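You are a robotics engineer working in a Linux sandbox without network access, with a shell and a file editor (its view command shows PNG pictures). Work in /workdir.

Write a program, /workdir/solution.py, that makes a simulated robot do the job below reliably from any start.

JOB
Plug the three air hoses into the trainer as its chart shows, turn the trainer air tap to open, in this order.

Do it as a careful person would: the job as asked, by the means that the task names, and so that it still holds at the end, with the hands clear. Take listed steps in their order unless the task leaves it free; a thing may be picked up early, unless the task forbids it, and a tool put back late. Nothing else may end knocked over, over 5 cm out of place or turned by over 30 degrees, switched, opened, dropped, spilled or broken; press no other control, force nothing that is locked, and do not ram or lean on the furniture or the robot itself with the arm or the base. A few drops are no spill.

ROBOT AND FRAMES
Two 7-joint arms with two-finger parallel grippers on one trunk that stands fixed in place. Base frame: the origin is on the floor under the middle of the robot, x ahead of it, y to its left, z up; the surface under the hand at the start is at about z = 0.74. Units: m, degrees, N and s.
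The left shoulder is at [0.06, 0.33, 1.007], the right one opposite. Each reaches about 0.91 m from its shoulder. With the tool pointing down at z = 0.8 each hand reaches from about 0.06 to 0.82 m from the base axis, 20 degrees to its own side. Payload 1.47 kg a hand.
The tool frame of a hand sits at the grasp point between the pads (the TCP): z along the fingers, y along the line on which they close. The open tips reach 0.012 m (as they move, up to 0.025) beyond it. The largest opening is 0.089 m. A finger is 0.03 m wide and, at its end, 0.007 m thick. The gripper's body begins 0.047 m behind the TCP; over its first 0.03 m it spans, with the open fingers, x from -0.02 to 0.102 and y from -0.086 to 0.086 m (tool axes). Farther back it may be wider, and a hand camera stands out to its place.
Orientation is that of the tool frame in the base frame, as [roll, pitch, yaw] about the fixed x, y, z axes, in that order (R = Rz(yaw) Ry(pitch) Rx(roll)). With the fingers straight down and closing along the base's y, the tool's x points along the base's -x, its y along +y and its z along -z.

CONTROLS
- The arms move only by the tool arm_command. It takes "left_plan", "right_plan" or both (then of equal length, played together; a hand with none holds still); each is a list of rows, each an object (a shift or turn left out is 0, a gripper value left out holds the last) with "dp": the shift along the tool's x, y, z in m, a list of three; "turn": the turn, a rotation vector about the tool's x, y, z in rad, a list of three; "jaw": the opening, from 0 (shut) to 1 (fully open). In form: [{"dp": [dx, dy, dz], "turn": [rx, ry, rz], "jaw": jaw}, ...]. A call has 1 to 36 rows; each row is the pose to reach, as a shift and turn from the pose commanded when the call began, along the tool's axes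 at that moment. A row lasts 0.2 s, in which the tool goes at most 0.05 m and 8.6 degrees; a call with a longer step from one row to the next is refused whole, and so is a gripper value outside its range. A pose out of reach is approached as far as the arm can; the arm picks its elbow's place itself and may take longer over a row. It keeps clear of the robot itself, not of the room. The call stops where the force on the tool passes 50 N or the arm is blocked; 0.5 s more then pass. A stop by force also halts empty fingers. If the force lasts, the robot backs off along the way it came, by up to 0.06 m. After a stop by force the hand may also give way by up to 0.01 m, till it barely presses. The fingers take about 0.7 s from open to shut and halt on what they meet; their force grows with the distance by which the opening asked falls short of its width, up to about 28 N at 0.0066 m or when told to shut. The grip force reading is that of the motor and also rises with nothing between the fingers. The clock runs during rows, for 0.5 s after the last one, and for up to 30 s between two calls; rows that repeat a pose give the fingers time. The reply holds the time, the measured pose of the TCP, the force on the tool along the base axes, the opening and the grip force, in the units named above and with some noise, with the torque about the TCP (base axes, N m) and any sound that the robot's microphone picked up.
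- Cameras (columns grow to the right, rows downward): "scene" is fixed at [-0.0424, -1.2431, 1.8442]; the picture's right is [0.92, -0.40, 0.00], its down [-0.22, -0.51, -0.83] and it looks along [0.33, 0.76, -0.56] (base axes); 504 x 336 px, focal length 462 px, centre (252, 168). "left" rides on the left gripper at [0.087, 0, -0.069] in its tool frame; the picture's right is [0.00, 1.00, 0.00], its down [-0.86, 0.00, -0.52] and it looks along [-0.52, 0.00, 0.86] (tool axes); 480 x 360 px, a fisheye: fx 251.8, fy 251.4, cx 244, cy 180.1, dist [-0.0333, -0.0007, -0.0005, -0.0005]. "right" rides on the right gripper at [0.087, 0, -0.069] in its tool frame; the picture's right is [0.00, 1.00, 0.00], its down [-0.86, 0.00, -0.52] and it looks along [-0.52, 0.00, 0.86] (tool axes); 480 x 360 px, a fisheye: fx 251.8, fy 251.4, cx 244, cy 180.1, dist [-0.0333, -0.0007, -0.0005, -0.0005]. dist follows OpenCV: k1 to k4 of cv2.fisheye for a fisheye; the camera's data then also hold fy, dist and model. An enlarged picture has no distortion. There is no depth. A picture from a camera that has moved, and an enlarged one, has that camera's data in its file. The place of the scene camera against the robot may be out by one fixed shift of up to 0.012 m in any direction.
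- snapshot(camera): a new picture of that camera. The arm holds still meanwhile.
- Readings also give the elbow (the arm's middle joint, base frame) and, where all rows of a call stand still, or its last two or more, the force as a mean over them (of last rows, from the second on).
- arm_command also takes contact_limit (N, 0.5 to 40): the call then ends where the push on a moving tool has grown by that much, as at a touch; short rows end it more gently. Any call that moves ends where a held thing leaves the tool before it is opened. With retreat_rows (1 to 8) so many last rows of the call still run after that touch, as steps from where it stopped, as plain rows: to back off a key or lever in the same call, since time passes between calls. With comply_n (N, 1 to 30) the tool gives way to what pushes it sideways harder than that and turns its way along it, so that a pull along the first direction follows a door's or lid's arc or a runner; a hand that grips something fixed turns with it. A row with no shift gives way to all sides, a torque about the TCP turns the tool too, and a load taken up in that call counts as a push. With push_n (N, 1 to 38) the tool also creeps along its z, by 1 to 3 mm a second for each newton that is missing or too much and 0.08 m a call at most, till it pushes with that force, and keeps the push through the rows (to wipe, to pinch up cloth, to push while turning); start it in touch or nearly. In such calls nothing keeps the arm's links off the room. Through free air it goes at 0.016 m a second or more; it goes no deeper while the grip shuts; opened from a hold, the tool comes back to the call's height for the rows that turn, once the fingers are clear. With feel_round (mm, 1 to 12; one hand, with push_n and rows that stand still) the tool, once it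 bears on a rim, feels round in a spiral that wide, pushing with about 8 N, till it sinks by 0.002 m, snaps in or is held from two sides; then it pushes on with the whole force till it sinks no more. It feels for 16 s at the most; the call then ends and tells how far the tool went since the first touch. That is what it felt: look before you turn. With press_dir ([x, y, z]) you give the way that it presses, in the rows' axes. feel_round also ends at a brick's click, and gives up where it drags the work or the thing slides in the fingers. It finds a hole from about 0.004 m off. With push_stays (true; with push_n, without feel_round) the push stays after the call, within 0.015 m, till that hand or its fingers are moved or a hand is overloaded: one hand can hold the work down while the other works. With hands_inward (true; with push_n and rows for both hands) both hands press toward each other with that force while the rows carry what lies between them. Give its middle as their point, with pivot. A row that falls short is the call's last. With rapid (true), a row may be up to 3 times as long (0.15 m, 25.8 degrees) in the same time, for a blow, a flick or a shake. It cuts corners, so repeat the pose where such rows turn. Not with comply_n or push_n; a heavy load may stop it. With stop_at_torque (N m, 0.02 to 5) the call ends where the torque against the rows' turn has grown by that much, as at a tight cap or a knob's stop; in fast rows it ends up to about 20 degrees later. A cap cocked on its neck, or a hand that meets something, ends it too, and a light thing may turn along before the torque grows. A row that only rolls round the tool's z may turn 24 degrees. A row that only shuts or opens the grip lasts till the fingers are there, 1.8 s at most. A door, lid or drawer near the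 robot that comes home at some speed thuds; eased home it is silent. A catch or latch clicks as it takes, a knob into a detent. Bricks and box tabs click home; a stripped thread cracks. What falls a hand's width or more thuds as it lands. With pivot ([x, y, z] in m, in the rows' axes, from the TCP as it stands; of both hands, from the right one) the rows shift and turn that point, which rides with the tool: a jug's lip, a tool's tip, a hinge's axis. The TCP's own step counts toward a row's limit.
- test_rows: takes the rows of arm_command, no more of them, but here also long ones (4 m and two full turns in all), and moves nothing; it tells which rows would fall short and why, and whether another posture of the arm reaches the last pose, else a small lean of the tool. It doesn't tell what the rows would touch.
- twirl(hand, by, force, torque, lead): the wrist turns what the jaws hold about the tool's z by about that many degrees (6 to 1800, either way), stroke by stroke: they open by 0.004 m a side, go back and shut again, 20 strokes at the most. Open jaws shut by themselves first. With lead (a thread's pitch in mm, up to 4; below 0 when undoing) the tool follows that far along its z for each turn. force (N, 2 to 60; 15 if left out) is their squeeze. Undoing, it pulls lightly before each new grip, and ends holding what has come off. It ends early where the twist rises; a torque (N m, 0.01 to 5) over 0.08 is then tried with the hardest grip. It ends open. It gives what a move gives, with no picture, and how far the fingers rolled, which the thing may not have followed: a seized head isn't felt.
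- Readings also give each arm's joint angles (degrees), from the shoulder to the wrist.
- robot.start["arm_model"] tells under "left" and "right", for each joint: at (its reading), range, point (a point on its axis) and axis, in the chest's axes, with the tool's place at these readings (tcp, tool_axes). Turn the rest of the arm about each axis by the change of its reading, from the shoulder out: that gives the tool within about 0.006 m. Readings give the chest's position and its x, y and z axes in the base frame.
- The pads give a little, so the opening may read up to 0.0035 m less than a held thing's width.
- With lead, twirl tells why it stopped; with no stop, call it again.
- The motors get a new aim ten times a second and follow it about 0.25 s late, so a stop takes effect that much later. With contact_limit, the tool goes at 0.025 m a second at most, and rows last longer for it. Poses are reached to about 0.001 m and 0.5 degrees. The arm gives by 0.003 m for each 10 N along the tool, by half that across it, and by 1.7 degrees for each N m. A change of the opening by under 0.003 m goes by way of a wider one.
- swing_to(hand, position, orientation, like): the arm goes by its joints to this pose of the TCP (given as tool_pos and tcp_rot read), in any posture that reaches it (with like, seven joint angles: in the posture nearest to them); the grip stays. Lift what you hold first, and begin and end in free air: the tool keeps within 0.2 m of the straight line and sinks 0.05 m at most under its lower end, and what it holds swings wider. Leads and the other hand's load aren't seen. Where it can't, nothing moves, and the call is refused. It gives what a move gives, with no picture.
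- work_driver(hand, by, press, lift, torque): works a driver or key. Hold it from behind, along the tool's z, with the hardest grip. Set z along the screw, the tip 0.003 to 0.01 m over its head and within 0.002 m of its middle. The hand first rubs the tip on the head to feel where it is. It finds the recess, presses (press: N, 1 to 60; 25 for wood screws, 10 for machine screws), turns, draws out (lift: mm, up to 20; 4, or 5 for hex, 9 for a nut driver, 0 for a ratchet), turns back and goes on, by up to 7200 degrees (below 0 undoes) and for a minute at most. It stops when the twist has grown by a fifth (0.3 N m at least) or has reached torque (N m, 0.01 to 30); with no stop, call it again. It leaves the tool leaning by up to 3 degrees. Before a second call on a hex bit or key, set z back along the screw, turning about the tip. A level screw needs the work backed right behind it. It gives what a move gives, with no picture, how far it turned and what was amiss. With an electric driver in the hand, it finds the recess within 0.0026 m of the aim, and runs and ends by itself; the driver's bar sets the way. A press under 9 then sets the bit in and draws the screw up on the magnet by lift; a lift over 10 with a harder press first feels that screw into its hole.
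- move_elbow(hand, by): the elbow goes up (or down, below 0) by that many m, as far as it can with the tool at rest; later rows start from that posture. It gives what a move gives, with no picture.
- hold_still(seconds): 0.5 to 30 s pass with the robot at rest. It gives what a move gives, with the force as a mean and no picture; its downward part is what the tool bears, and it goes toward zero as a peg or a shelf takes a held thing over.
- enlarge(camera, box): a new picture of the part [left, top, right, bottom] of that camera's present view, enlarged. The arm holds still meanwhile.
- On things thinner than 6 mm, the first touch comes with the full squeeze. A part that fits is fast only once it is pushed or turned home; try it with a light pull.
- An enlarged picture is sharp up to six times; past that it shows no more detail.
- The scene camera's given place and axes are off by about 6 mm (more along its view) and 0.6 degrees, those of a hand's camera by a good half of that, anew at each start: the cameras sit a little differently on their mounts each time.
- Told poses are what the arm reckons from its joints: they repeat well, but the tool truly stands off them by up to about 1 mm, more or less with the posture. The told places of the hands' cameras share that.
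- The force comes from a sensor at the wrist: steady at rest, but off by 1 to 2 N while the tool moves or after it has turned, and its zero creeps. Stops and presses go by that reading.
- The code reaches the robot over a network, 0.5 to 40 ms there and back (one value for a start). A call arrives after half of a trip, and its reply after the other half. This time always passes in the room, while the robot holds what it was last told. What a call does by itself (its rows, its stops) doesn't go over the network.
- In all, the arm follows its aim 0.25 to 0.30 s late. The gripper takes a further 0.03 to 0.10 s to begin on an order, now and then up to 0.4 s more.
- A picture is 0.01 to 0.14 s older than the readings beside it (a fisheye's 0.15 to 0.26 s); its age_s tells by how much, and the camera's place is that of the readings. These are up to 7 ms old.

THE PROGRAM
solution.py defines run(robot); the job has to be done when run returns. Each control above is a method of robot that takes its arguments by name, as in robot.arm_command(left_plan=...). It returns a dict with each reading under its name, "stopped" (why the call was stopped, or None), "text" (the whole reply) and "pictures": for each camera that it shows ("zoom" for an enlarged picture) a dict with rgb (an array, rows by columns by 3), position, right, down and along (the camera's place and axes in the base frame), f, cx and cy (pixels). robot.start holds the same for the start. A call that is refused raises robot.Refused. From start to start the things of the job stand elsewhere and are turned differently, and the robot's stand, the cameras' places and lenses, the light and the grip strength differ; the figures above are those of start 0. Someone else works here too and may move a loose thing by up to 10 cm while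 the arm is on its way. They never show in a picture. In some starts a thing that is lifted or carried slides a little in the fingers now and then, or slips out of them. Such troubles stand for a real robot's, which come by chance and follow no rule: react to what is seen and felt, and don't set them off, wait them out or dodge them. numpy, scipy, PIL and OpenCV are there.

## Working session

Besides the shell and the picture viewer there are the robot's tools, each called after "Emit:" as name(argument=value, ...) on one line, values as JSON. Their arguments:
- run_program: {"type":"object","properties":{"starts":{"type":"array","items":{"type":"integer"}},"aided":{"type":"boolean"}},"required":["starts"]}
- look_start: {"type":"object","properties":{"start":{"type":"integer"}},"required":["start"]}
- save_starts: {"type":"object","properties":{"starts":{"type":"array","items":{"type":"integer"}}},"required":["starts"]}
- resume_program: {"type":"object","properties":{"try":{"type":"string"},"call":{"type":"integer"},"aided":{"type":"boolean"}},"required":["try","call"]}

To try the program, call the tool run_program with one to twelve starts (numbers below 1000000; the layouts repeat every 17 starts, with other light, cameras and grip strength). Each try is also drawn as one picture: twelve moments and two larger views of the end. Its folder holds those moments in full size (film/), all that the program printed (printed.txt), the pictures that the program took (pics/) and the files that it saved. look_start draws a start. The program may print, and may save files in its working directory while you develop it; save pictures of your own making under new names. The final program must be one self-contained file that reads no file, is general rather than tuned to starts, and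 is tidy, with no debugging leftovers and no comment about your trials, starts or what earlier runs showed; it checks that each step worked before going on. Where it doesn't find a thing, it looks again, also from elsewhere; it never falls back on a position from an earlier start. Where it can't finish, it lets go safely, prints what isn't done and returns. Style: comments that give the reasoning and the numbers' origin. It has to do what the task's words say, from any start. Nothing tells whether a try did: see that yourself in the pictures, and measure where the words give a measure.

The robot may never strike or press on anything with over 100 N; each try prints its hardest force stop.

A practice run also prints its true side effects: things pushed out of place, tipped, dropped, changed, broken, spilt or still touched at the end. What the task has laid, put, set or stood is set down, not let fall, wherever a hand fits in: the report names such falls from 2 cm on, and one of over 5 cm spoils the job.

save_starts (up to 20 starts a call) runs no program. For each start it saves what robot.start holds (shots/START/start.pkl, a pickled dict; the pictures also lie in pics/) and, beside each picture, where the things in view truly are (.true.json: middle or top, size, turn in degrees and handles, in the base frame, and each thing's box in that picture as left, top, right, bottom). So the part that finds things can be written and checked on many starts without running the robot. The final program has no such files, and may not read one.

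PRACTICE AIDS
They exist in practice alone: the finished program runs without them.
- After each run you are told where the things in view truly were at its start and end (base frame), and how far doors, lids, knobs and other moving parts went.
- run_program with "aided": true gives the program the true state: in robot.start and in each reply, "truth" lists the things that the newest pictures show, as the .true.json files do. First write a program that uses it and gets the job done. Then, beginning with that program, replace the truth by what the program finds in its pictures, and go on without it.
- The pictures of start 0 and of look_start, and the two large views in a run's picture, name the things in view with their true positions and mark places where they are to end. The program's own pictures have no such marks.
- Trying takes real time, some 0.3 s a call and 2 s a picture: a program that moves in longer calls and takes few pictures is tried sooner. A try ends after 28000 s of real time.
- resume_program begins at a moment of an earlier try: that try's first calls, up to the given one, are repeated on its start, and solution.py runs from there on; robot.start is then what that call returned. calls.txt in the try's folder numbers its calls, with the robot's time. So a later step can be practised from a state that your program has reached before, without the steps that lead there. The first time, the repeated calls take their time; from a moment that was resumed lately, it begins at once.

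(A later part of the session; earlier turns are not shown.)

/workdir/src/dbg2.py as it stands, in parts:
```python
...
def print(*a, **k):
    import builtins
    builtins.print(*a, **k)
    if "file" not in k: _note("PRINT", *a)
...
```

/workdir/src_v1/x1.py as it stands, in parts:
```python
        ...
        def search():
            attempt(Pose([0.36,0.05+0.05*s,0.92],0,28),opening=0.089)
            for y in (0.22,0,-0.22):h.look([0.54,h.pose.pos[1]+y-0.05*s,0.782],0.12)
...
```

Emit:
run_program(starts=[136,137,138,139,140,141,142,143,144,145,146,147])

```text
start 136: the program ran to its end; ended at 480 s after 280 calls; force stops 0; side effects: none; picture: runs/024_start136/film.png
truly, at the start (base frame, m): blue air hose middle [0.383, 0.18, 0.743]; blue hose plug middle [0.362, 0.418, 0.747], turned 5.0 degrees; blue hose plug middle [0.401, -0.058, 0.747], turned 5.0 degrees; red air hose middle [0.483, 0.107, 0.743]; red hose plug middle [0.485, 0.346, 0.747], turned -1.0 degrees; red hose plug middle [0.477, -0.132, 0.747], turned -1.0 degrees; yellow air hose middle [0.391, -0.066, 0.743]; yellow hose plug middle [0.35, 0.169, 0.747], turned 10.0 degrees; yellow hose plug middle [0.43, -0.302, 0.747], turned 10.0 degrees; trainer air tap middle [0.576, 0.275, 0.828], turned to -0.0 degrees (shut 0.0, open 90.0)
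truly, at the end (base frame, m): blue air hose middle [0.406, 0.131, 0.758]; blue hose plug middle [0.524, 0.238, 0.782], turned -89.0 degrees; blue hose plug middle [0.524, 0.07, 0.782], turned 90.0 degrees; red air hose middle [0.407, 0.012, 0.759]; red hose plug middle [0.524, 0.125, 0.782], turned -90.0 degrees; red hose plug middle [0.524, -0.085, 0.782], turned 90.0 degrees; yellow air hose middle [0.404, -0.083, 0.761]; yellow hose plug middle [0.524, 0.015, 0.782], turned -89.0 degrees; yellow hose plug middle [0.524, -0.185, 0.782], turned 91.0 degrees; trainer air tap middle [0.576, 0.275, 0.828], turned to 90.0 degrees (shut 0.0, open 90.0); blue valve middle [0.383, -0.608, 0.771], turned -90.0 degrees; red valve middle [0.487, -0.608, 0.771], turned -90.0 degrees; blue valve middle [0.383, -0.658, 0.771], turned -90.0 degrees; valve board middle [0.435, -0.658, 0.744], turned -90.0 degrees; blanking block middle [0.487, -0.658, 0.761], turned -90.0 degrees
truly, parts that move: trainer air tap turns from 0 (shut) to 90 (open) degrees: -0 at the start, -0 to 90 on the way, 90 at the end; gauge needle turns from 0 (shut) to 243 (open) degrees: -0 at the start, -0 to -0 on the way, -0 at the end

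start 137: the program ran to its end; ended at 487 s after 296 calls; force stops 0; side effects: none; picture: runs/024_start137/film.png
truly, at the start (base frame, m): blue air hose middle [0.366, 0.055, 0.743]; blue hose plug middle [0.389, 0.293, 0.747], turned -6.0 degrees; blue hose plug middle [0.341, -0.182, 0.747], turned -6.0 degrees; red air hose middle [0.448, 0.024, 0.743]; red hose plug middle [0.438, 0.263, 0.747], turned 2.0 degrees; red hose plug middle [0.456, -0.215, 0.747], turned 2.0 degrees; yellow air hose middle [0.33, -0.152, 0.743]; yellow hose plug middle [0.342, 0.087, 0.747], turned -3.0 degrees; yellow hose plug middle [0.315, -0.39, 0.747], turned -3.0 degrees; trainer air tap middle [0.526, 0.175, 0.828], turned to -0.0 degrees (shut 0.0, open 90.0)
truly, at the end (base frame, m): blue air hose middle [0.366, 0.016, 0.759]; blue hose plug middle [0.474, 0.138, 0.782], turned -90.0 degrees; blue hose plug middle [0.474, -0.03, 0.782], turned 90.0 degrees; red air hose middle [0.358, -0.087, 0.758]; red hose plug middle [0.474, 0.025, 0.782], turned -90.0 degrees; red hose plug middle [0.474, -0.185, 0.782], turned 90.0 degrees; yellow air hose middle [0.354, -0.184, 0.761]; yellow hose plug middle [0.473, -0.085, 0.782], turned -89.0 degrees; yellow hose plug middle [0.474, -0.285, 0.783], turned 91.0 degrees; trainer air tap middle [0.526, 0.175, 0.828], turned to 89.6 degrees (shut 0.0, open 90.0); order parts tray middle [0.218, 0.71, 0.904], turned -90.0 degrees; blue valve middle [0.333, -0.708, 0.771], turned -90.0 degrees; red valve middle [0.437, -0.708, 0.771], turned -90.0 degrees
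truly, parts that move: trainer air tap turns from 0 (shut) to 90 (open) degrees: -0 at the start, -0 to 89.6 on the way, 89.6 at the end; gauge needle turns from 0 (shut) to 243 (open) degrees: -0 at the start, -0 to -0 on the way, -0 at the end

start 138: the program ran to its end; ended at 453 s after 279 calls; force stops 0; side effects: none; picture: runs/024_start138/film.png
truly, at the start (base frame, m): blue air hose middle [0.287, 0.065, 0.743]; blue hose plug middle [0.272, 0.303, 0.747], turned 3.0 degrees; blue hose plug middle [0.299, -0.174, 0.747], turned 3.0 degrees; red air hose middle [0.379, 0.048, 0.743]; red hose plug middle [0.358, 0.286, 0.747], turned 5.0 degrees; red hose plug middle [0.398, -0.19, 0.747], turned 5.0 degrees; yellow air hose middle [0.279, -0.098, 0.743]; yellow hose plug middle [0.259, 0.14, 0.747], turned 5.0 degrees; yellow hose plug middle [0.297, -0.337, 0.747], turned 5.0 degrees; trainer air tap middle [0.476, 0.225, 0.828], turned to -0.0 degrees (shut 0.0, open 90.0)
truly, at the end (base frame, m): blue air hose middle [0.305, 0.088, 0.758]; blue hose plug middle [0.424, 0.188, 0.782], turned -90.0 degrees; blue hose plug middle [0.424, 0.02, 0.782], turned 91.0 degrees; red air hose middle [0.306, -0.035, 0.759]; red hose plug middle [0.424, 0.075, 0.782], turned -90.0 degrees; red hose plug middle [0.424, -0.135, 0.782], turned 91.0 degrees; yellow air hose middle [0.304, -0.133, 0.761]; yellow hose plug middle [0.424, -0.035, 0.782], turned -90.0 degrees; yellow hose plug middle [0.424, -0.235, 0.783], turned 91.0 degrees; trainer air tap middle [0.476, 0.225, 0.828], turned to 89.9 degrees (shut 0.0, open 90.0); red valve middle [0.387, -0.658, 0.771], turned -90.0 degrees; blue valve middle [0.283, -0.658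, 0.771], turned -90.0 degrees; blanking block middle [0.387, -0.708, 0.761], turned -90.0 degrees; blue valve middle [0.283, -0.708, 0.771], turned -90.0 degrees; order parts tray middle [0.168, 0.76, 0.904], turned -90.0 degrees; valve board middle [0.335, -0.708, 0.744], turned -90.0 degrees
truly, parts that move: trainer air tap turns from 0 (shut) to 90 (open) degrees: -0 at the start, -0 to 89.9 on the way, 89.9 at the end; gauge needle turns from 0 (shut) to 243 (open) degrees: -0 at the start, -0 to -0 on the way, -0 at the end

start 139: the program ran to its end; ended at 607 s after 358 calls; force stops 0; side effects: none; picture: runs/024_start139/film.png
truly, at the start (base frame, m): blue air hose middle [0.326, 0.184, 0.744]; blue hose plug middle [0.278, 0.417, 0.747], turned 6.0 degrees; blue hose plug middle [0.355, -0.049, 0.747], turned -5.0 degrees; red air hose middle [0.382, 0.027, 0.743]; red hose plug middle [0.384, 0.265, 0.747], turned -1.0 degrees; red hose plug middle [0.378, -0.212, 0.747], turned -1.0 degrees; yellow air hose middle [0.326, -0.006, 0.743]; yellow hose plug middle [0.343, 0.23, 0.747], turned 2.0 degrees; yellow hose plug middle [0.3, -0.243, 0.747], turned -5.0 degrees; trainer air tap middle [0.476, 0.275, 0.828], turned to -0.0 degrees (shut 0.0, open 90.0)
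truly, at the end (base frame, m): blue air hose middle [0.301, 0.155, 0.76]; blue hose plug middle [0.424, 0.238, 0.782], turned -89.0 degrees; blue hose plug middle [0.424, 0.07, 0.782], turned 90.0 degrees; red air hose middle [0.374, -0.008, 0.758]; red hose plug middle [0.424, 0.125, 0.782], turned -90.0 degrees; red hose plug middle [0.424, -0.085, 0.782], turned 91.0 degrees; yellow air hose middle [0.327, -0.091, 0.757]; yellow hose plug middle [0.424, 0.015, 0.782], turned -90.0 degrees; yellow hose plug middle [0.424, -0.185, 0.782], turned 90.0 degrees; trainer air tap middle [0.476, 0.275, 0.828], turned to 89.6 degrees (shut 0.0, open 90.0); red valve middle [0.387, -0.608, 0.771], turned -90.0 degrees; blue valve middle [0.283, -0.608, 0.771], turned -90.0 degrees; blanking block middle [0.387, -0.658, 0.761], turned -90.0 degrees; blue valve middle [0.283, -0.658, 0.771], turned -90.0 degrees; valve board middle [0.335, -0.658, 0.744], turned -90.0 degrees; red valve middle [0.387, -0.708, 0.771], turned -90.0 degrees
truly, parts that move: trainer air tap turns from 0 (shut) to 90 (open) degrees: -0 at the start, -0 to 89.6 on the way, 89.6 at the end; gauge needle turns from 0 (shut) to 243 (open) degrees: -0 at the start, -0 to -0 on the way, -0 at the end
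Looking again: the plug has slipped out of the left hand.

start 140: the program ran to its end; ended at 620 s after 370 calls; force stops 0; side effects: none; picture: runs/024_start140/film.png
truly, at the start (base frame, m): blue air hose middle [0.413, 0.121, 0.743]; blue hose plug middle [0.431, 0.359, 0.747], turned -4.0 degrees; blue hose plug middle [0.393, -0.118, 0.747], turned -4.0 degrees; red air hose middle [0.39, -0.08, 0.743]; red hose plug middle [0.396, 0.159, 0.747], turned -2.0 degrees; red hose plug middle [0.381, -0.319, 0.747], turned -2.0 degrees; yellow air hose middle [0.309, -0.167, 0.743]; yellow hose plug middle [0.292, 0.071, 0.747], turned 4.0 degrees; yellow hose plug middle [0.324, -0.406, 0.747], turned 4.0 degrees; trainer air tap middle [0.476, 0.175, 0.828], turned to -0.0 degrees (shut 0.0, open 90.0)
truly, at the end (base frame, m): blue air hose middle [0.313, 0.04, 0.762]; blue hose plug middle [0.424, 0.138, 0.782], turned -90.0 degrees; blue hose plug middle [0.424, -0.03, 0.782], turned 91.0 degrees; red air hose middle [0.31, -0.097, 0.761]; red hose plug middle [0.424, 0.025, 0.782], turned -90.0 degrees; red hose plug middle [0.424, -0.185, 0.782], turned 90.0 degrees; yellow air hose middle [0.304, -0.183, 0.761]; yellow hose plug middle [0.424, -0.085, 0.782], turned -89.0 degrees; yellow hose plug middle [0.424, -0.285, 0.783], turned 90.0 degrees; trainer air tap middle [0.476, 0.175, 0.828], turned to 90.0 degrees (shut 0.0, open 90.0); order parts tray middle [0.168, 0.71, 0.904], turned -90.0 degrees; red valve middle [0.387, -0.708, 0.771], turned -90.0 degrees; blue valve middle [0.283, -0.708, 0.771], turned -90.0 degrees
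truly, parts that move: trainer air tap turns from 0 (shut) to 90 (open) degrees: -0 at the start, -0 to 90 on the way, 90 at the end; gauge needle turns from 0 (shut) to 243 (open) degrees: -0 at the start, -0 to -0 on the way, -0 at the end
Looking again: the yellow plug has slid in the fingers.

start 141: the program ran to its end; ended at 710 s after 424 calls; force stops 0; side effects: none; picture: runs/024_start141/film.png
truly, at the start (base frame, m): blue air hose middle [0.477, 0.208, 0.743]; blue hose plug middle [0.445, 0.444, 0.747], turned 7.0 degrees; blue hose plug middle [0.507, -0.03, 0.747], turned 7.0 degrees; red air hose middle [0.587, -0.024, 0.743]; red hose plug middle [0.58, 0.215, 0.747], turned 1.0 degrees; red hose plug middle [0.591, -0.263, 0.747], turned 1.0 degrees; yellow air hose middle [0.475, -0.049, 0.743]; yellow hose plug middle [0.487, 0.19, 0.748], turned -4.0 degrees; yellow hose plug middle [0.462, -0.288, 0.747], turned -3.0 degrees; trainer air tap middle [0.676, 0.275, 0.828], turned to -0.0 degrees (shut 0.0, open 90.0)
truly, at the end (base frame, m): blue air hose middle [0.519, 0.121, 0.757]; blue hose plug middle [0.624, 0.238, 0.782], turned -90.0 degrees; blue hose plug middle [0.624, 0.07, 0.782], turned 90.0 degrees; red air hose middle [0.579, 0.004, 0.756]; red hose plug middle [0.624, 0.125, 0.782], turned -90.0 degrees; red hose plug middle [0.624, -0.085, 0.783], turned 91.0 degrees; yellow air hose middle [0.504, -0.084, 0.76]; yellow hose plug middle [0.624, 0.015, 0.782], turned -89.0 degrees; yellow hose plug middle [0.624, -0.185, 0.783], turned 91.0 degrees; trainer air tap middle [0.676, 0.275, 0.828], turned to 90.0 degrees (shut 0.0, open 90.0); blue valve middle [0.483, -0.608, 0.771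], turned -90.0 degrees; blue valve middle [0.483, -0.658, 0.771], turned -90.0 degrees; red valve middle [0.587, -0.608, 0.771], turned -90.0 degrees
truly, parts that move: trainer air tap turns from 0 (shut) to 90 (open) degrees: -0 at the start, -0 to 90 on the way, 90 at the end; gauge needle turns from 0 (shut) to 243 (open) degrees: -0 at the start, -0 to -0 on the way, -0 at the end
Looking again: the plug has slipped out of the left hand.
Looking again: a yellow plug can't be taken squarely.

start 142: the program ran to its end; ended at 510 s after 301 calls; force stops 0; side effects: none; picture: runs/024_start142/film.png
truly, at the start (base frame, m): blue air hose middle [0.407, 0.091, 0.743]; blue hose plug middle [0.415, 0.33, 0.747], turned -1.0 degrees; blue hose plug middle [0.394, -0.148, 0.747], turned -3.0 degrees; red air hose middle [0.437, -0.12, 0.743]; red hose plug middle [0.448, 0.119, 0.747], turned -3.0 degrees; red hose plug middle [0.424, -0.359, 0.747], turned -3.0 degrees; yellow air hose middle [0.358, 0.014, 0.743]; yellow hose plug middle [0.397, 0.249, 0.747], turned -6.0 degrees; yellow hose plug middle [0.309, -0.22, 0.747], turned -12.0 degrees; trainer air tap middle [0.526, 0.175, 0.828], turned to -0.0 degrees (shut 0.0, open 90.0)
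truly, at the end (base frame, m): blue air hose middle [0.369, 0.016, 0.76]; blue hose plug middle [0.474, 0.138, 0.782], turned -90.0 degrees; blue hose plug middle [0.474, -0.03, 0.782], turned 91.0 degrees; red air hose middle [0.359, -0.091, 0.759]; red hose plug middle [0.474, 0.025, 0.782], turned -90.0 degrees; red hose plug middle [0.474, -0.185, 0.782], turned 90.0 degrees; yellow air hose middle [0.354, -0.184, 0.761]; yellow hose plug middle [0.474, -0.085, 0.782], turned -89.0 degrees; yellow hose plug middle [0.474, -0.285, 0.782], turned 91.0 degrees; trainer air tap middle [0.526, 0.175, 0.828], turned to 89.7 degrees (shut 0.0, open 90.0); order parts tray middle [0.218, 0.71, 0.904], turned -90.0 degrees; blue valve middle [0.333, -0.708, 0.771], turned -90.0 degrees; red valve middle [0.437, -0.708, 0.771], turned -90.0 degrees
truly, parts that move: trainer air tap turns from 0 (shut) to 90 (open) degrees: -0 at the start, -0 to 89.7 on the way, 89.7 at the end; gauge needle turns from 0 (shut) to 243 (open) degrees: -0 at the start, -0 to -0 on the way, -0 at the end

start 143: the program ran to its end; ended at 571 s after 335 calls; force stops 0; side effects: none; picture: runs/024_start143/film.png
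truly, at the start (base frame, m): blue air hose middle [0.328, 0.03, 0.743]; blue hose plug middle [0.319, 0.269, 0.747], turned -1.0 degrees; blue hose plug middle [0.316, -0.207, 0.747], turned -8.0 degrees; red air hose middle [0.375, 0.108, 0.743]; red hose plug middle [0.345, 0.345, 0.747], turned 7.0 degrees; red hose plug middle [0.402, -0.13, 0.747], turned 7.0 degrees; yellow air hose middle [0.313, -0.043, 0.744]; yellow hose plug middle [0.273, 0.19, 0.747], turned 7.0 degrees; yellow hose plug middle [0.356, -0.275, 0.747], turned 2.0 degrees; trainer air tap middle [0.476, 0.275, 0.828], turned to -0.0 degrees (shut 0.0, open 90.0)
truly, at the end (base frame, m): blue air hose middle [0.347, 0.105, 0.759]; blue hose plug middle [0.424, 0.238, 0.782], turned -90.0 degrees; blue hose plug middle [0.424, 0.07, 0.783], turned 91.0 degrees; red air hose middle [0.352, 0.027, 0.759]; red hose plug middle [0.419, 0.124, 0.782], turned -88.0 degrees; red hose plug middle [0.424, -0.085, 0.782], turned 90.0 degrees; yellow air hose middle [0.353, -0.084, 0.758]; yellow hose plug middle [0.424, 0.015, 0.783], turned -90.0 degrees; yellow hose plug middle [0.424, -0.185, 0.783], turned 91.0 degrees; trainer air tap middle [0.476, 0.275, 0.828], turned to 89.2 degrees (shut 0.0, open 90.0); red valve middle [0.387, -0.608, 0.771], turned -90.0 degrees; blue valve middle [0.283, -0.608, 0.771], turned -90.0 degrees; blanking block middle [0.387, -0.658, 0.761], turned -90.0 degrees; blue valve middle [0.283, -0.658, 0.771], turned -90.0 degrees; valve board middle [0.335, -0.658, 0.744], turned -90.0 degrees; red valve middle [0.387, -0.708, 0.771], turned -90.0 degrees
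truly, parts that move: trainer air tap turns from 0 (shut) to 90 (open) degrees: -0 at the start, -0 to 89.2 on the way, 89.2 at the end; gauge needle turns from 0 (shut) to 243 (open) degrees: -0 at the start, -0 to -0 on the way, -0 at the end
Looking again: the red plug has slid in the fingers.

start 144: the program ran to its end; ended at 497 s after 296 calls; force stops 0; side effects: none; picture: runs/024_start144/film.png
truly, at the start (base frame, m): blue air hose middle [0.335, 0.063, 0.743]; blue hose plug middle [0.343, 0.302, 0.747], turned -2.0 degrees; blue hose plug middle [0.325, -0.176, 0.747], turned -2.0 degrees; red air hose middle [0.396, -0.11, 0.743]; red hose plug middle [0.385, 0.129, 0.747], turned 2.0 degrees; red hose plug middle [0.405, -0.349, 0.747], turned 2.0 degrees; yellow air hose middle [0.292, -0.12, 0.743]; yellow hose plug middle [0.251, 0.116, 0.747], turned 9.0 degrees; yellow hose plug middle [0.329, -0.356, 0.747], turned 9.0 degrees; trainer air tap middle [0.476, 0.125, 0.828], turned to -0.0 degrees (shut 0.0, open 90.0)
truly, at the end (base frame, m): blue air hose middle [0.327, -0.042, 0.763]; blue hose plug middle [0.424, 0.088, 0.782], turned -89.0 degrees; blue hose plug middle [0.424, -0.08, 0.782], turned 91.0 degrees; red air hose middle [0.351, -0.144, 0.76]; red hose plug middle [0.424, -0.025, 0.782], turned -90.0 degrees; red hose plug middle [0.424, -0.235, 0.783], turned 91.0 degrees; yellow air hose middle [0.303, -0.235, 0.761]; yellow hose plug middle [0.421, -0.135, 0.782], turned -90.0 degrees; yellow hose plug middle [0.424, -0.335, 0.783], turned 91.0 degrees; trainer air tap middle [0.476, 0.125, 0.828], turned to 89.7 degrees (shut 0.0, open 90.0); order parts tray middle [0.168, 0.66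, 0.904], turned -90.0 degrees; gauge needle middle [0.431, 0.14, 0.783], turned to 242.3 degrees (shut 0.0, open 243.0)
truly, parts that move: trainer air tap turns from 0 (shut) to 90 (open) degrees: -0 at the start, -0 to 89.7 on the way, 89.7 at the end; gauge needle turns from 0 (shut) to 243 (open) degrees: -0 at the start, -0 to 242.3 on the way, 242.3 at the end

start 145: the program ran to its end; ended at 489 s after 279 calls; force stops 0; side effects: none; picture: runs/024_start145/film.png
truly, at the start (base frame, m): blue air hose middle [0.501, 0.155, 0.744]; blue hose plug middle [0.53, 0.391, 0.747], turned -8.0 degrees; blue hose plug middle [0.472, -0.08, 0.747], turned -9.0 degrees; red air hose middle [0.507, 0.063, 0.744]; red hose plug middle [0.538, 0.299, 0.747], turned -10.0 degrees; red hose plug middle [0.477, -0.172, 0.747], turned -13.0 degrees; yellow air hose middle [0.444, -0.055, 0.743]; yellow hose plug middle [0.448, 0.184, 0.747], turned -1.0 degrees; yellow hose plug middle [0.437, -0.294, 0.747], turned -1.0 degrees; trainer air tap middle [0.626, 0.275, 0.828], turned to -0.0 degrees (shut 0.0, open 90.0)
truly, at the end (base frame, m): blue air hose middle [0.507, 0.123, 0.76]; blue hose plug middle [0.574, 0.238, 0.782], turned -90.0 degrees; blue hose plug middle [0.574, 0.07, 0.782], turned 90.0 degrees; red air hose middle [0.506, 0.005, 0.761]; red hose plug middle [0.574, 0.125, 0.782], turned -90.0 degrees; red hose plug middle [0.574, -0.085, 0.783], turned 91.0 degrees; yellow air hose middle [0.454, -0.084, 0.76]; yellow hose plug middle [0.574, 0.015, 0.782], turned -89.0 degrees; yellow hose plug middle [0.574, -0.185, 0.783], turned 91.0 degrees; trainer air tap middle [0.626, 0.275, 0.828], turned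 to 89.9 degrees (shut 0.0, open 90.0); blue valve middle [0.433, -0.608, 0.771], turned -90.0 degrees; blue valve middle [0.433, -0.658, 0.771], turned -90.0 degrees; red valve middle [0.537, -0.608, 0.771], turned -90.0 degrees; valve board middle [0.485, -0.658, 0.744], turned -90.0 degrees; blanking block middle [0.537, -0.658, 0.761], turned -90.0 degrees
truly, parts that move: trainer air tap turns from 0 (shut) to 90 (open) degrees: -0 at the start, -0 to 89.9 on the way, 89.9 at the end; gauge needle turns from 0 (shut) to 243 (open) degrees: -0 at the start, -0 to -0 on the way, -0 at the end

start 146: the program ran to its end; ended at 503 s after 305 calls; force stops 0; side effects: none; picture: runs/024_start146/film.png
truly, at the start (base frame, m): blue air hose middle [0.362, 0.11, 0.745]; blue hose plug middle [0.361, 0.348, 0.747], turned 1.0 degrees; blue hose plug middle [0.392, -0.125, 0.748], turned 15.0 degrees; red air hose middle [0.383, 0.036, 0.743]; red hose plug middle [0.385, 0.273, 0.747], turned 1.0 degrees; red hose plug middle [0.368, -0.203, 0.747], turned -1.0 degrees; yellow air hose middle [0.33, -0.09, 0.743]; yellow hose plug middle [0.306, 0.148, 0.747], turned 5.0 degrees; yellow hose plug middle [0.351, -0.328, 0.747], turned 5.0 degrees; trainer air tap middle [0.526, 0.225, 0.828], turned to -0.0 degrees (shut 0.0, open 90.0)
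truly, at the end (base frame, m): blue air hose middle [0.353, 0.086, 0.762]; blue hose plug middle [0.474, 0.188, 0.782], turned -89.0 degrees; blue hose plug middle [0.474, 0.02, 0.782], turned 90.0 degrees; red air hose middle [0.355, -0.029, 0.76]; red hose plug middle [0.474, 0.075, 0.782], turned -90.0 degrees; red hose plug middle [0.474, -0.135, 0.782], turned 91.0 degrees; yellow air hose middle [0.354, -0.134, 0.761]; yellow hose plug middle [0.474, -0.035, 0.782], turned -89.0 degrees; yellow hose plug middle [0.474, -0.235, 0.783], turned 91.0 degrees; trainer air tap middle [0.526, 0.225, 0.828], turned to 89.7 degrees (shut 0.0, open 90.0); blue valve middle [0.333, -0.658, 0.771], turned -90.0 degrees; red valve middle [0.437, -0.658, 0.771], turned -90.0 degrees; order parts tray middle [0.218, 0.76, 0.904], turned -90.0 degrees; blue valve middle [0.333, -0.708, 0.771], turned -90.0 degrees; blanking block middle [0.437, -0.708, 0.761], turned -90.0 degrees; valve board middle [0.385, -0.708, 0.744], turned -90.0 degrees
truly, parts that move: trainer air tap turns from 0 (shut) to 90 (open) degrees: -0 at the start, -0 to 89.7 on the way, 89.7 at the end; gauge needle turns from 0 (shut) to 243 (open) degrees: -0 at the start, -0 to -0 on the way, -0 at the end

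start 147: the program ran to its end; ended at 623 s after 367 calls; force stops 0; side effects: none; picture: runs/024_start147/film.png
truly, at the start (base frame, m): blue air hose middle [0.57, 0.129, 0.743]; blue hose plug middle [0.551, 0.365, 0.747], turned 7.0 degrees; blue hose plug middle [0.6, -0.107, 0.747], turned 6.0 degrees; red air hose middle [0.551, 0.014, 0.745]; red hose plug middle [0.555, 0.245, 0.747], turned 15.0 degrees; red hose plug middle [0.595, -0.207, 0.747], turned 32.0 degrees; yellow air hose middle [0.51, -0.019, 0.743]; yellow hose plug middle [0.487, 0.219, 0.747], turned 5.0 degrees; yellow hose plug middle [0.532, -0.257, 0.747], turned 5.0 degrees; trainer air tap middle [0.676, 0.275, 0.828], turned to -0.0 degrees (shut 0.0, open 90.0)
truly, at the end (base frame, m): blue air hose middle [0.539, 0.108, 0.759]; blue hose plug middle [0.624, 0.238, 0.782], turned -90.0 degrees; blue hose plug middle [0.624, 0.07, 0.782], turned 91.0 degrees; red air hose middle [0.506, 0.014, 0.759]; red hose plug middle [0.624, 0.125, 0.782], turned -90.0 degrees; red hose plug middle [0.624, -0.085, 0.782], turned 90.0 degrees; yellow air hose middle [0.504, -0.083, 0.761]; yellow hose plug middle [0.624, 0.015, 0.782], turned -89.0 degrees; yellow hose plug middle [0.624, -0.185, 0.783], turned 91.0 degrees; trainer air tap middle [0.676, 0.275, 0.828], turned to 89.5 degrees (shut 0.0, open 90.0); blue valve middle [0.483, -0.608, 0.771], turned -90.0 degrees; blue valve middle [0.483, -0.658, 0.771], turned -90.0 degrees; red valve middle [0.587, -0.608, 0.771], turned -90.0 degrees; valve board middle [0.535, -0.658, 0.744], turned -90.0 degrees
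truly, parts that move: trainer air tap turns from 0 (shut) to 90 (open) degrees: -0 at the start, -0 to 89.5 on the way, 89.5 at the end; gauge needle turns from 0 (shut) to 243 (open) degrees: -0 at the start, -0 to -0 on the way, -0 at the end
Looking again: the plug has slipped out of the left hand.
```

```bash
cd /workdir && grep -v "grip at\|fit [12] [a-z]* {} " runs/024_start143/notes.txt | cut -c1-290; echo; grep -v "grip at\|fit [12] [a-z]* {} " runs/024_start144/notes.txt | cut -c1-290
```

```text
33 50.4 calibrated left [-87.2, -1.8, 93.9, 0.3, -59.0, 0.1] [435.9, 70.2, 739.9, -0.0, 0.0, 0.0] 2.8
55 78.8 calibrated right [-82.4, -3.8, 89.5, 0.2, -59.2, 0.1] [435.6, 70.3, 740.6, -0.0, 0.0, 0.0] 2.5
68 94.7 survey [] {'red': [[-31.0, -211.0, -80.0], [-92.0, 288.0, 94.0]], 'yellow': [[-164.0, 134.0, 94.0], [-78.0, -358.0, -86.0]], 'blue': [[-116.0, 215.0, 88.0], [-121.0, -289.0, -96.0]]} 1.7
70 100.3 NEXT red 1.3
83 119.7   fit 1 red {'held': True} [27.6, 0.1, 1.6, -0.1, 0.4, -3.7] 0.71 
96 137.8   fit 1 red {'held': True} [20.4, 0.4, 5.0, 0.1, 0.3, -0.3] 0.98 
104 159.7   fit 1 red {'held': True} [21.2, 0.5, 5.6, 0.5, 8.8, -1.0] 0.98 
104 159.7 PRINT Looking again: the red plug has slid in the fingers.
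106 162.3   SPOT [-58.0, 55.2, 7.4, 0.5, -0.0, 0.0]
109 167.8   drive {'contact_limit': 4} [('left', [0.1, 0.1, 2.3, 0.2, -0.2, 0.0], [0.3, 0.0, 0.8])] stopped in row 10 (left hand): the force on the tool changed by as muc None []
110 169.4   SPOT [-131.0, -241.0, 7.4, -30.0, -0.0, 0.0]
127 202.6 survey [] {'red': [[-132.0, -244.0, -26.0], [-57.0, 54.0, -12.0]], 'yellow': [[-165.0, 134.0, 94.0], [-78.0, -359.0, -86.0]], 'blue': [[-116.0, 214.0, 86.0], [-121.0, -290.0, -98.0]]} 1.7
129 208.2 NEXT red 1.0
142 227.0   fit 1 red {'held': True} [23.3, 0.4, 3.7, 0.0, 1.0, -1.2] 0.73 
155 243.9   fit 1 red {'held': True} [22.1, 0.2, 5.4, -0.2, -0.1, 0.2] 1.0 
161 255.7   fit 1 red {'held': True} [23.9, 0.4, 3.4, -0.3, 1.7, -0.8] 0.8 
161 255.7   ring [-0.   0.3 -0.2]
163 267.0   drive {'push_n': 18} [('left', [14.2, 1.1, 1.8, -0.5, -4.8, -0.1], [-1.4, 0.6, 0.0])] stopped in row 12 (left hand): it sank and bears again, or is held fro None ['the left tool went since the first touch: [0.0044, 0.0003, 0.0018]']
164 268.4   drive {'contact_limit': 5} [('left', [11.9, 0.1, 1.4, 0.0, 0.1, -0.1], [0.0, 0.3, 0.2])] stopped in row 4 (left hand): the force on the tool changed by as much None []
165 270.0 INSERTED red 1
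172 286.5   fit 1 red {'held': True} [22.5, 0.2, 5.1, -0.2, 0.2, 0.2] 0.98 
172 286.5   ring [-0.   0.2 -0.2]
174 293.0   drive {'push_n': 18} [('right', [16.5, -0.1, 1.4, 0.2, -2.3, -0.2], [-0.9, 0.6, 0.0])] stopped in row 12 (right hand): it sank and bears again, or is held fr snap ['the right tool went since the first touch: [0.0071, 0.0001, 0.0009]']
175 294.5   drive {'contact_limit': 5} [('right', [12.0, -0.1, 0.6, -0.0, 0.1, -0.1], [0.1, 0.0, 0.0])] stopped in row 5 (right hand): the force on the tool changed by as muc None []
176 296.1 INSERTED red 4
189 312.5 survey [1, 4] {'yellow': [[-165.0, 134.0, 94.0], [-79.0, -358.0, -86.0]], 'blue': [[-116.0, 214.0, 86.0], [-121.0, -290.0, -98.0]], 'red': []} 1.7
191 317.9 NEXT blue 0.3
204 335.9   fit 1 blue {'held': True} [21.8, 0.5, 4.1, 0.2, 0.2, -0.8] 0.94 
217 353.6   fit 1 blue {'held': True} [21.2, 0.3, 2.1, -0.0, -0.3, 1.1] 0.82 
224 369.6   fit 1 blue {'held': True} [21.7, 0.5, 4.2, 0.3, 0.2, -0.6] 0.9 
224 369.6   ring [-0.   0.5 -0.2]
226 376.2   drive {'push_n': 18} [('left', [16.5, 0.8, 0.6, -0.2, -2.8, -0.2], [-0.2, -0.5, -1.7])] stopped in row 12 (left hand): it sank and bears again, or is held fro snap ['the left tool went since the first touch: [0.0072, 0.0002, 0.0012]']
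227 377.7   drive {'contact_limit': 5} [('left', [12.0, 0.1, 0.6, 0.0, -0.0, -0.1], [0.1, -0.1, 0.0])] stopped in row 4 (left hand): the force on the tool changed by as much None []
228 379.3 INSERTED blue 0
235 397.5   fit 1 blue {'held': True} [21.5, 0.2, 2.5, -0.2, 2.0, 0.1] 0.96 
235 397.5   ring [ 0.   0.2 -0.1]
237 403.2   drive {'push_n': 18} [('right', [15.0, 0.1, 2.4, 0.3, -2.4, -0.4], [-0.2, 0.9, -0.9])] stopped in row 12 (right hand): it sank and bears again, or is held fr snap ['the right tool went since the first touch: [0.0096, 0.0001, 0.001]']
238 404.7   drive {'contact_limit': 5} [('right', [12.0, -0.0, 0.8, -0.1, 0.3, 0.1], [-0.1, 0.5, 0.2])] stopped in row 5 (right hand): the force on the tool changed by as muc None []
239 406.3 INSERTED blue 2
253 424.6 survey [1, 4, 0, 2] {'yellow': [[-166.0, 134.0, 116.0], [-79.0, -344.0, -96.0]], 'red': [], 'blue': []} 1.7
255 430.2 NEXT yellow 0.1
268 449.0   fit 1 yellow {'held': True} [20.9, 0.4, 5.3, -0.1, 0.0, 1.1] 0.92 
281 467.2   fit 1 yellow {'held': True} [21.6, 0.2, 4.9, -0.1, 0.3, 1.7] 0.8 
289 486.5   fit 1 yellow {'held': True} [20.8, 0.5, 5.5, 0.1, 0.2, 0.8] 0.94 
289 486.5   ring [-0.   0.   0.4]
291 492.6   drive {'push_n': 18} [('left', [16.1, 0.8, 1.0, 0.0, -2.5, 1.0], [-0.7, 0.0, -0.6])] stopped in row 12 (left hand): it sank and bears again, or is held fro snap ['the left tool went since the first touch: [0.0099, -0.0001, 0.0011]']
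292 494.0   drive {'contact_limit': 5} [('left', [12.0, 0.1, 0.6, 0.0, 0.1, -0.0], [0.2, 0.1, 0.1])] stopped in row 4 (left hand): the force on the tool changed by as much None []
293 495.6 INSERTED yellow 3
301 514.5   fit 1 yellow {'held': True} [21.8, 0.2, 4.8, -0.2, 0.5, 1.4] 0.96 
301 514.5   ring [0.  0.3 0. ]
303 520.5   drive {'push_n': 18} [('right', [16.0, -0.4, 1.5, 0.6, -2.1, -0.2], [-0.6, -0.9, -0.5])] stopped in row 12 (right hand): it sank and bears again, or is held fr snap ['the right tool went since the first touch: [0.0097, -0.0003, 0.0008]']
304 522.0   drive {'contact_limit': 5} [('right', [12.0, -0.1, 0.5, -0.0, 0.1, 0.0], [0.0, -0.3, -0.2])] stopped in row 5 (right hand): the force on the tool changed by as muc None []
305 523.5 INSERTED yellow 5
318 539.5 survey [1, 4, 3, 5, 0, 2] {'red': [], 'yellow': [], 'blue': []} 1.4
323 549.0 tap [39.6, 205.0, 100.0, -89.6, -0.0, 0.0]
332 566.4 tap [39.2, 205.8, 100.0, -179.2, -0.0, 0.0]

33 47.9 calibrated left [-84.5, 0.0, 93.6, -0.2, -59.3, -0.4] [435.1, -79.1, 739.1, 0.0, 0.0, 0.0] 2.7
55 76.3 calibrated right [-87.0, -0.1, 93.3, -0.0, -58.9, -0.0] [435.7, -80.7, 740.6, -0.1, 0.0, 0.0] 2.5
68 90.3 survey [] {'red': [[-50.0, 227.0, 90.0], [-30.0, -281.0, -84.0]], 'yellow': [[-104.0, -288.0, -78.0], [-187.0, 214.0, 98.0]], 'blue': [[-111.0, -106.0, -90.0], [-94.0, 396.0, 86.0]]} 1.9
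70 96.1 NEXT blue 1.6
83 115.3   fit 1 blue {'held': True} [20.9, -0.5, 2.1, -0.2, -0.5, 0.2] 0.96 
96 132.7   fit 1 blue {'held': True} [22.6, -0.5, 4.4, -0.1, -0.2, 1.1] 0.98 
104 152.6   fit 1 blue {'held': True} [23.2, -0.4, 3.9, 0.2, 0.7, 0.8] 0.94 
104 152.6   ring [-0.  -0.5 -0.1]
106 158.3   drive {'push_n': 18} [('left', [16.7, -0.5, 1.1, -0.5, -2.3, 0.2], [-0.7, 0.1, -0.2])] stopped in row 12 (left hand): it sank and bears again, or is held fro snap ['the left tool went since the first touch: [0.0095, 0.0001, 0.0009]']
107 159.7   drive {'contact_limit': 5} [('left', [11.9, 0.1, 0.5, -0.1, 0.0, 0.0], [0.1, -0.1, 0.2])] stopped in row 4 (left hand): the force on the tool changed by as much None []
108 161.3 INSERTED blue 0
115 179.9   fit 1 blue {'held': True} [20.9, -0.5, 2.1, -0.0, -0.4, 0.3] 0.96 
115 179.9   ring [-0.  -0.4 -0.1]
117 185.7   drive {'push_n': 18} [('right', [15.6, -1.2, 1.5, 0.5, -2.9, -0.1], [-0.5, 0.4, -0.9])] stopped in row 12 (right hand): it sank and bears again, or is held fr snap ['the right tool went since the first touch: [0.0105, -0.0003, 0.0012]']
118 187.1   drive {'contact_limit': 5} [('right', [12.0, -0.2, 0.5, -0.0, 0.1, 0.0], [0.1, -0.1, -0.2])] stopped in row 4 (right hand): the force on the tool changed by as muc None []
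119 188.7 INSERTED blue 2
132 204.9 survey [0, 2] {'red': [[-50.0, 228.0, 90.0], [-30.0, -280.0, -84.0]], 'yellow': [[-186.0, 214.0, 98.0], [-104.0, -288.0, -78.0]], 'blue': []} 2.1
134 210.6 NEXT red 0.8
147 229.9   fit 1 red {'held': True} [22.9, -0.6, 3.5, -0.2, -0.5, 7.5] 0.93 
158 247.2   SPOT [-79.0, -247.0, 7.4, -87.3, -0.0, 0.0]
161 254.5   drive {'contact_limit': 4} [('right', [-0.2, 0.1, 0.1, 0.2, 0.1, 0.1], [-0.1, 0.1, 0.6])] stopped in row 6 (right hand): the force on the tool changed by as muc None []
176 277.9   fit 1 red {'held': True} [21.3, -0.4, 5.0, 0.3, 0.0, 1.1] 0.78 
183 294.7   fit 1 red {'held': True} [23.7, -0.5, 3.1, 0.1, 0.4, 7.9] 0.85 
183 294.7   ring [ 0.  -0.6  0.1]
185 300.5   drive {'push_n': 18} [('left', [16.9, -0.4, 1.2, 0.0, -3.0, 1.1], [-0.9, 0.6, -0.5])] stopped in row 12 (left hand): it sank and bears again, or is held fro snap ['the left tool went since the first touch: [0.0099, -0.0003, 0.0008]']
186 302.1   drive {'contact_limit': 5} [('left', [12.0, 0.1, 0.5, 0.0, 0.3, -0.1], [0.5, 0.0, -0.1])] stopped in row 5 (left hand): the force on the tool changed by as much None []
187 303.6 INSERTED red 1
195 322.1   fit 1 red {'held': True} [21.6, -0.5, 4.9, 0.0, 0.3, 1.5] 0.98 
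195 322.1   ring [ 0.  -0.2 -0.1]
197 328.7   drive {'push_n': 18} [('right', [16.1, -0.6, 1.6, 0.0, -2.9, -0.6], [-0.5, 0.4, -0.6])] stopped in row 12 (right hand): it sank and bears again, or is held fr snap ['the right tool went since the first touch: [0.007, 0.0001, 0.0012]']
198 330.1   drive {'contact_limit': 5} [('right', [12.0, 0.0, 0.4, -0.0, 0.2, 0.0], [-0.2, 0.0, -0.1])] stopped in row 4 (right hand): the force on the tool changed by as muc None []
199 331.7 INSERTED red 4
212 347.3 survey [1, 4, 0, 2] {'yellow': [[-104.0, -288.0, -78.0], [-187.0, 214.0, 98.0]], 'red': [], 'blue': []} 1.4
214 352.6 NEXT yellow 0.1
227 370.5   fit 1 yellow {'held': True} [23.5, -0.5, 4.2, -0.3, -0.3, -0.0] 0.96 
240 387.4   fit 1 yellow {'held': True} [21.6, -0.4, 5.4, 0.1, -0.1, -0.1] 0.9 
249 411.1   fit 1 yellow {'held': True} [24.7, -0.4, 4.0, 0.2, 2.8, 0.2] 0.96 
249 411.1   ring [-0.  -0.8  0.5]
251 416.6   drive {'push_n': 18} [('left', [15.5, -0.8, 2.1, 0.0, -2.5, 0.8], [1.7, -0.4, -0.9])] stopped in row 12 (left hand): it sank and bears again, or is held fro None ['the left tool went since the first touch: [0.007, -0.0004, 0.001]']
252 418.2   drive {'contact_limit': 5} [('left', [12.0, -0.0, 0.9, 0.1, 0.4, -0.1], [0.6, 0.3, -0.4])] stopped in row 5 (left hand): the force on the tool changed by as much None []
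253 419.7 INSERTED yellow 3
261 439.2   fit 1 yellow {'held': True} [22.2, -0.5, 5.0, -0.1, 0.4, 0.3] 0.92 
261 439.2   ring [ 0.  -0.2  0.1]
263 445.3   drive {'push_n': 18} [('right', [16.7, -0.2, 0.5, 0.0, -3.9, 0.6], [-2.0, 0.5, 0.9])] stopped in row 12 (right hand): it sank and bears again, or is held fr snap ['the right tool went since the first touch: [0.0095, -0.0001, 0.0005]']
264 446.6   drive {'contact_limit': 5} [('right', [12.0, -0.0, 0.8, 0.0, 0.1, -0.0], [-1.2, 0.0, 1.4])] stopped in row 4 (right hand): the force on the tool changed by as muc None []
265 448.2 INSERTED yellow 5
279 464.9 survey [1, 4, 3, 5, 0, 2] {'red': [], 'yellow': [], 'blue': []} 2.0
284 474.7 tap [40.1, 204.0, 100.0, -89.8, -0.0, 0.0]
293 491.9 tap [40.1, 204.4, 100.0, -179.7, -0.0, 0.0]
```

```bash
cd /workdir && cat > ins.py <<'E'
import sys,glob,re,ast
rows=[]
for d in sorted(sum((glob.glob(f'runs/{b}_start*') for b in sys.argv[1:]),[])):
    held=None
    mv={int(l.split()[0]):l for l in open(d+'/moves.txt')}
    for l in open(d+'/notes.txt'):
        m=re.search(r"'held': True} (\[.*\]) ",l)
        if m: held=ast.literal_eval(m.group(1))
        if "'push_n'" in l:
            n=int(l.split()[0]); t=float(l.split()[1]); t0=float(mv[n-1].split()[1])
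            x=ast.literal_eval(re.search(r"\[\('.*?\)\]",l).group(0))[0]
            g=re.search(r" w ([\d.]+) ([\d.]+) ",mv[n]).groups()
            rows.append((d[5:],n,re.search(r"push_n': (\d+)",l).group(1),x[0],held,x[1],' snap ' in l,round(t-t0,1),g))
print(len(rows),'pushes; no snap:',sum(not r[6] for r in rows))
for r in rows:
    if not r[6] or r[7]>6.5: print(*r)
import numpy as np
A=np.array([r[4]+r[5]+[r[7],float(r[8][1])] for r in rows if r[6]])
np.set_printoptions(precision=1,suppress=True,linewidth=200)
for p in (0,5,50,95,100): print(p,np.percentile(A,p,axis=0))
E
python3 ins.py 011 014 024; grep -n "^16[2-4] " runs/024_start143/moves.txt | cut -c1-900
```

```text
217 pushes; no snap: 3
011_start108 121 18 left [22.0, -0.2, 4.6, 0.2, 1.2, 0.3] [17.1, 0.8, 1.8, 0.2, -6.7, 2.0] True 7.3 ('0.0147', '23.2')
011_start108 241 18 left [23.1, -0.1, 4.3, 0.3, 1.3, 0.4] [14.5, 0.2, 0.6, 0.3, -2.2, 0.4] False 3.1 ('0.0147', '22.9')
011_start110 124 18 left [22.6, -0.2, 3.1, 0.3, 0.5, 7.5] [16.5, 0.1, 1.9, 0.3, -2.4, 3.1] True 8.4 ('0.0148', '19.7')
014_start116 164 18 left [22.1, 0.1, 4.4, 0.2, 0.1, -0.5] [16.5, -0.6, 0.2, 0.9, -2.0, 0.5] True 13.0 ('0.0149', '28.0')
014_start131 244 18 left [22.7, -1.4, 4.3, -0.1, -0.0, 1.2] [17.3, 0.7, 0.1, -0.4, -2.4, -2.0] True 11.1 ('0.0148', '27.4')
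014_start132 115 18 right [21.7, 0.2, 5.9, -0.4, 0.6, -0.8] [16.4, 0.4, -0.6, 0.3, -3.2, -1.6] True 14.2 ('0.0147', '19.9')
024_start136 107 18 left [22.6, 0.4, 4.2, -0.2, 0.6, -0.9] [17.6, 0.6, 0.3, 0.7, -2.8, 4.5] True 16.4 ('0.0147', '28.1')
024_start142 126 18 left [20.6, -0.4, 4.9, 0.3, 0.6, 0.1] [16.2, 0.2, 1.8, -0.9, -2.6, 2.1] True 12.3 ('0.0149', '23.9')
024_start143 163 18 left [23.9, 0.4, 3.4, -0.3, 1.7, -0.8] [14.2, 1.1, 1.8, -0.5, -4.8, -0.1] False 8.9 ('0.016', '28.1')
024_start144 251 18 left [24.7, -0.4, 4.0, 0.2, 2.8, 0.2] [15.5, -0.8, 2.1, 0.0, -2.5, 0.8] False 3.3 ('0.015', '28.3')
024_start145 107 18 left [25.1, 0.7, 3.1, 0.1, 5.1, 1.2] [19.7, 0.1, -1.5, -1.3, -5.3, -3.9] True 18.3 ('0.0149', '27.9')
024_start145 118 18 right [20.9, -0.3, 5.5, 0.0, 0.5, -0.8] [15.8, -0.4, -0.1, 0.5, -1.3, -1.2] True 10.0 ('0.0149', '28.2')
0 [ 17.6  -1.5   1.1  -0.7  -3.9 -10.   14.5  -1.4  -1.5  -1.3  -8.5  -3.9   3.3  19.5]
5 [20.8 -0.7  2.  -0.4 -0.4 -6.2 15.5 -0.8 -0.1 -0.5 -4.4 -1.4  3.4 20.1]
50 [22.3  0.   4.5  0.   0.4  0.1 16.4 -0.1  1.   0.  -2.7  0.   4.1 27.6]
95 [23.9  0.8  5.8  0.4  3.1  7.4 17.4  0.7  2.1  0.5 -2.1  1.3  6.1 28.2]
100 [28.6  1.   7.   0.6  6.9  9.5 19.7  1.2  3.4  0.9 -1.3  4.5 18.3 28.6]
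90:162 258.1 arm_c left 7 {'contact_limit': 6} [0.3961, 0.1243, 0.8037] [179.7, -1.8, 180.0] F [0.0, 0.3, -0.2] T [-0.03, 0.01, -0.01] w 0.016 28.1 q [24.5, 3.9, 6.7, 142.8, 0.4, 35.0, -149.2] ["left joints allow a turn about the tool's z of: [20.0, -320.0]"]
91:163 267.0 arm_c left 12 {'press_dir': [-0.9995536112598536, -0.005135666649278436, -0.029431329318478958], 'push_n': 18, 'feel_round': 4} [0.4124, 0.1254, 0.8049] [179.8, -6.6, 179.5] F [-1.4, 0.6, 0.0] T [-0.05, -0.11, 0.01] w 0.016 28.1 q [22.4, 8.2, 6.6, 135.9, 3.0, 41.9, -154.0] ["left joints allow a turn about the tool's z of: [20.0, -330.0]", 'the left tool went since the first touch: [0.0044, 0.0003, 0.0018]', 'stopped in row 12 (left hand): it sank and bears again, or is held from two sides; the commanded pose is now the measured one']
92:164 268.4 arm_c left 13 {'contact_limit': 5} [0.4123, 0.1254, 0.8049] [179.9, -6.5, 179.5] F [0.0, 0.3, 0.2] T [0.0, -0.17, 0.01] w 0.016 28.3 q [22.3, 8.1, 6.6, 136.0, 3.1, 41.8, -154.0] ["left joints allow a turn about the tool's z of: [20.0, -330.0]", "stopped in row 4 (left hand): the force on the tool changed by as much as was asked; the commanded pose now lies on the row's line, as far along as the tool got"]
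```

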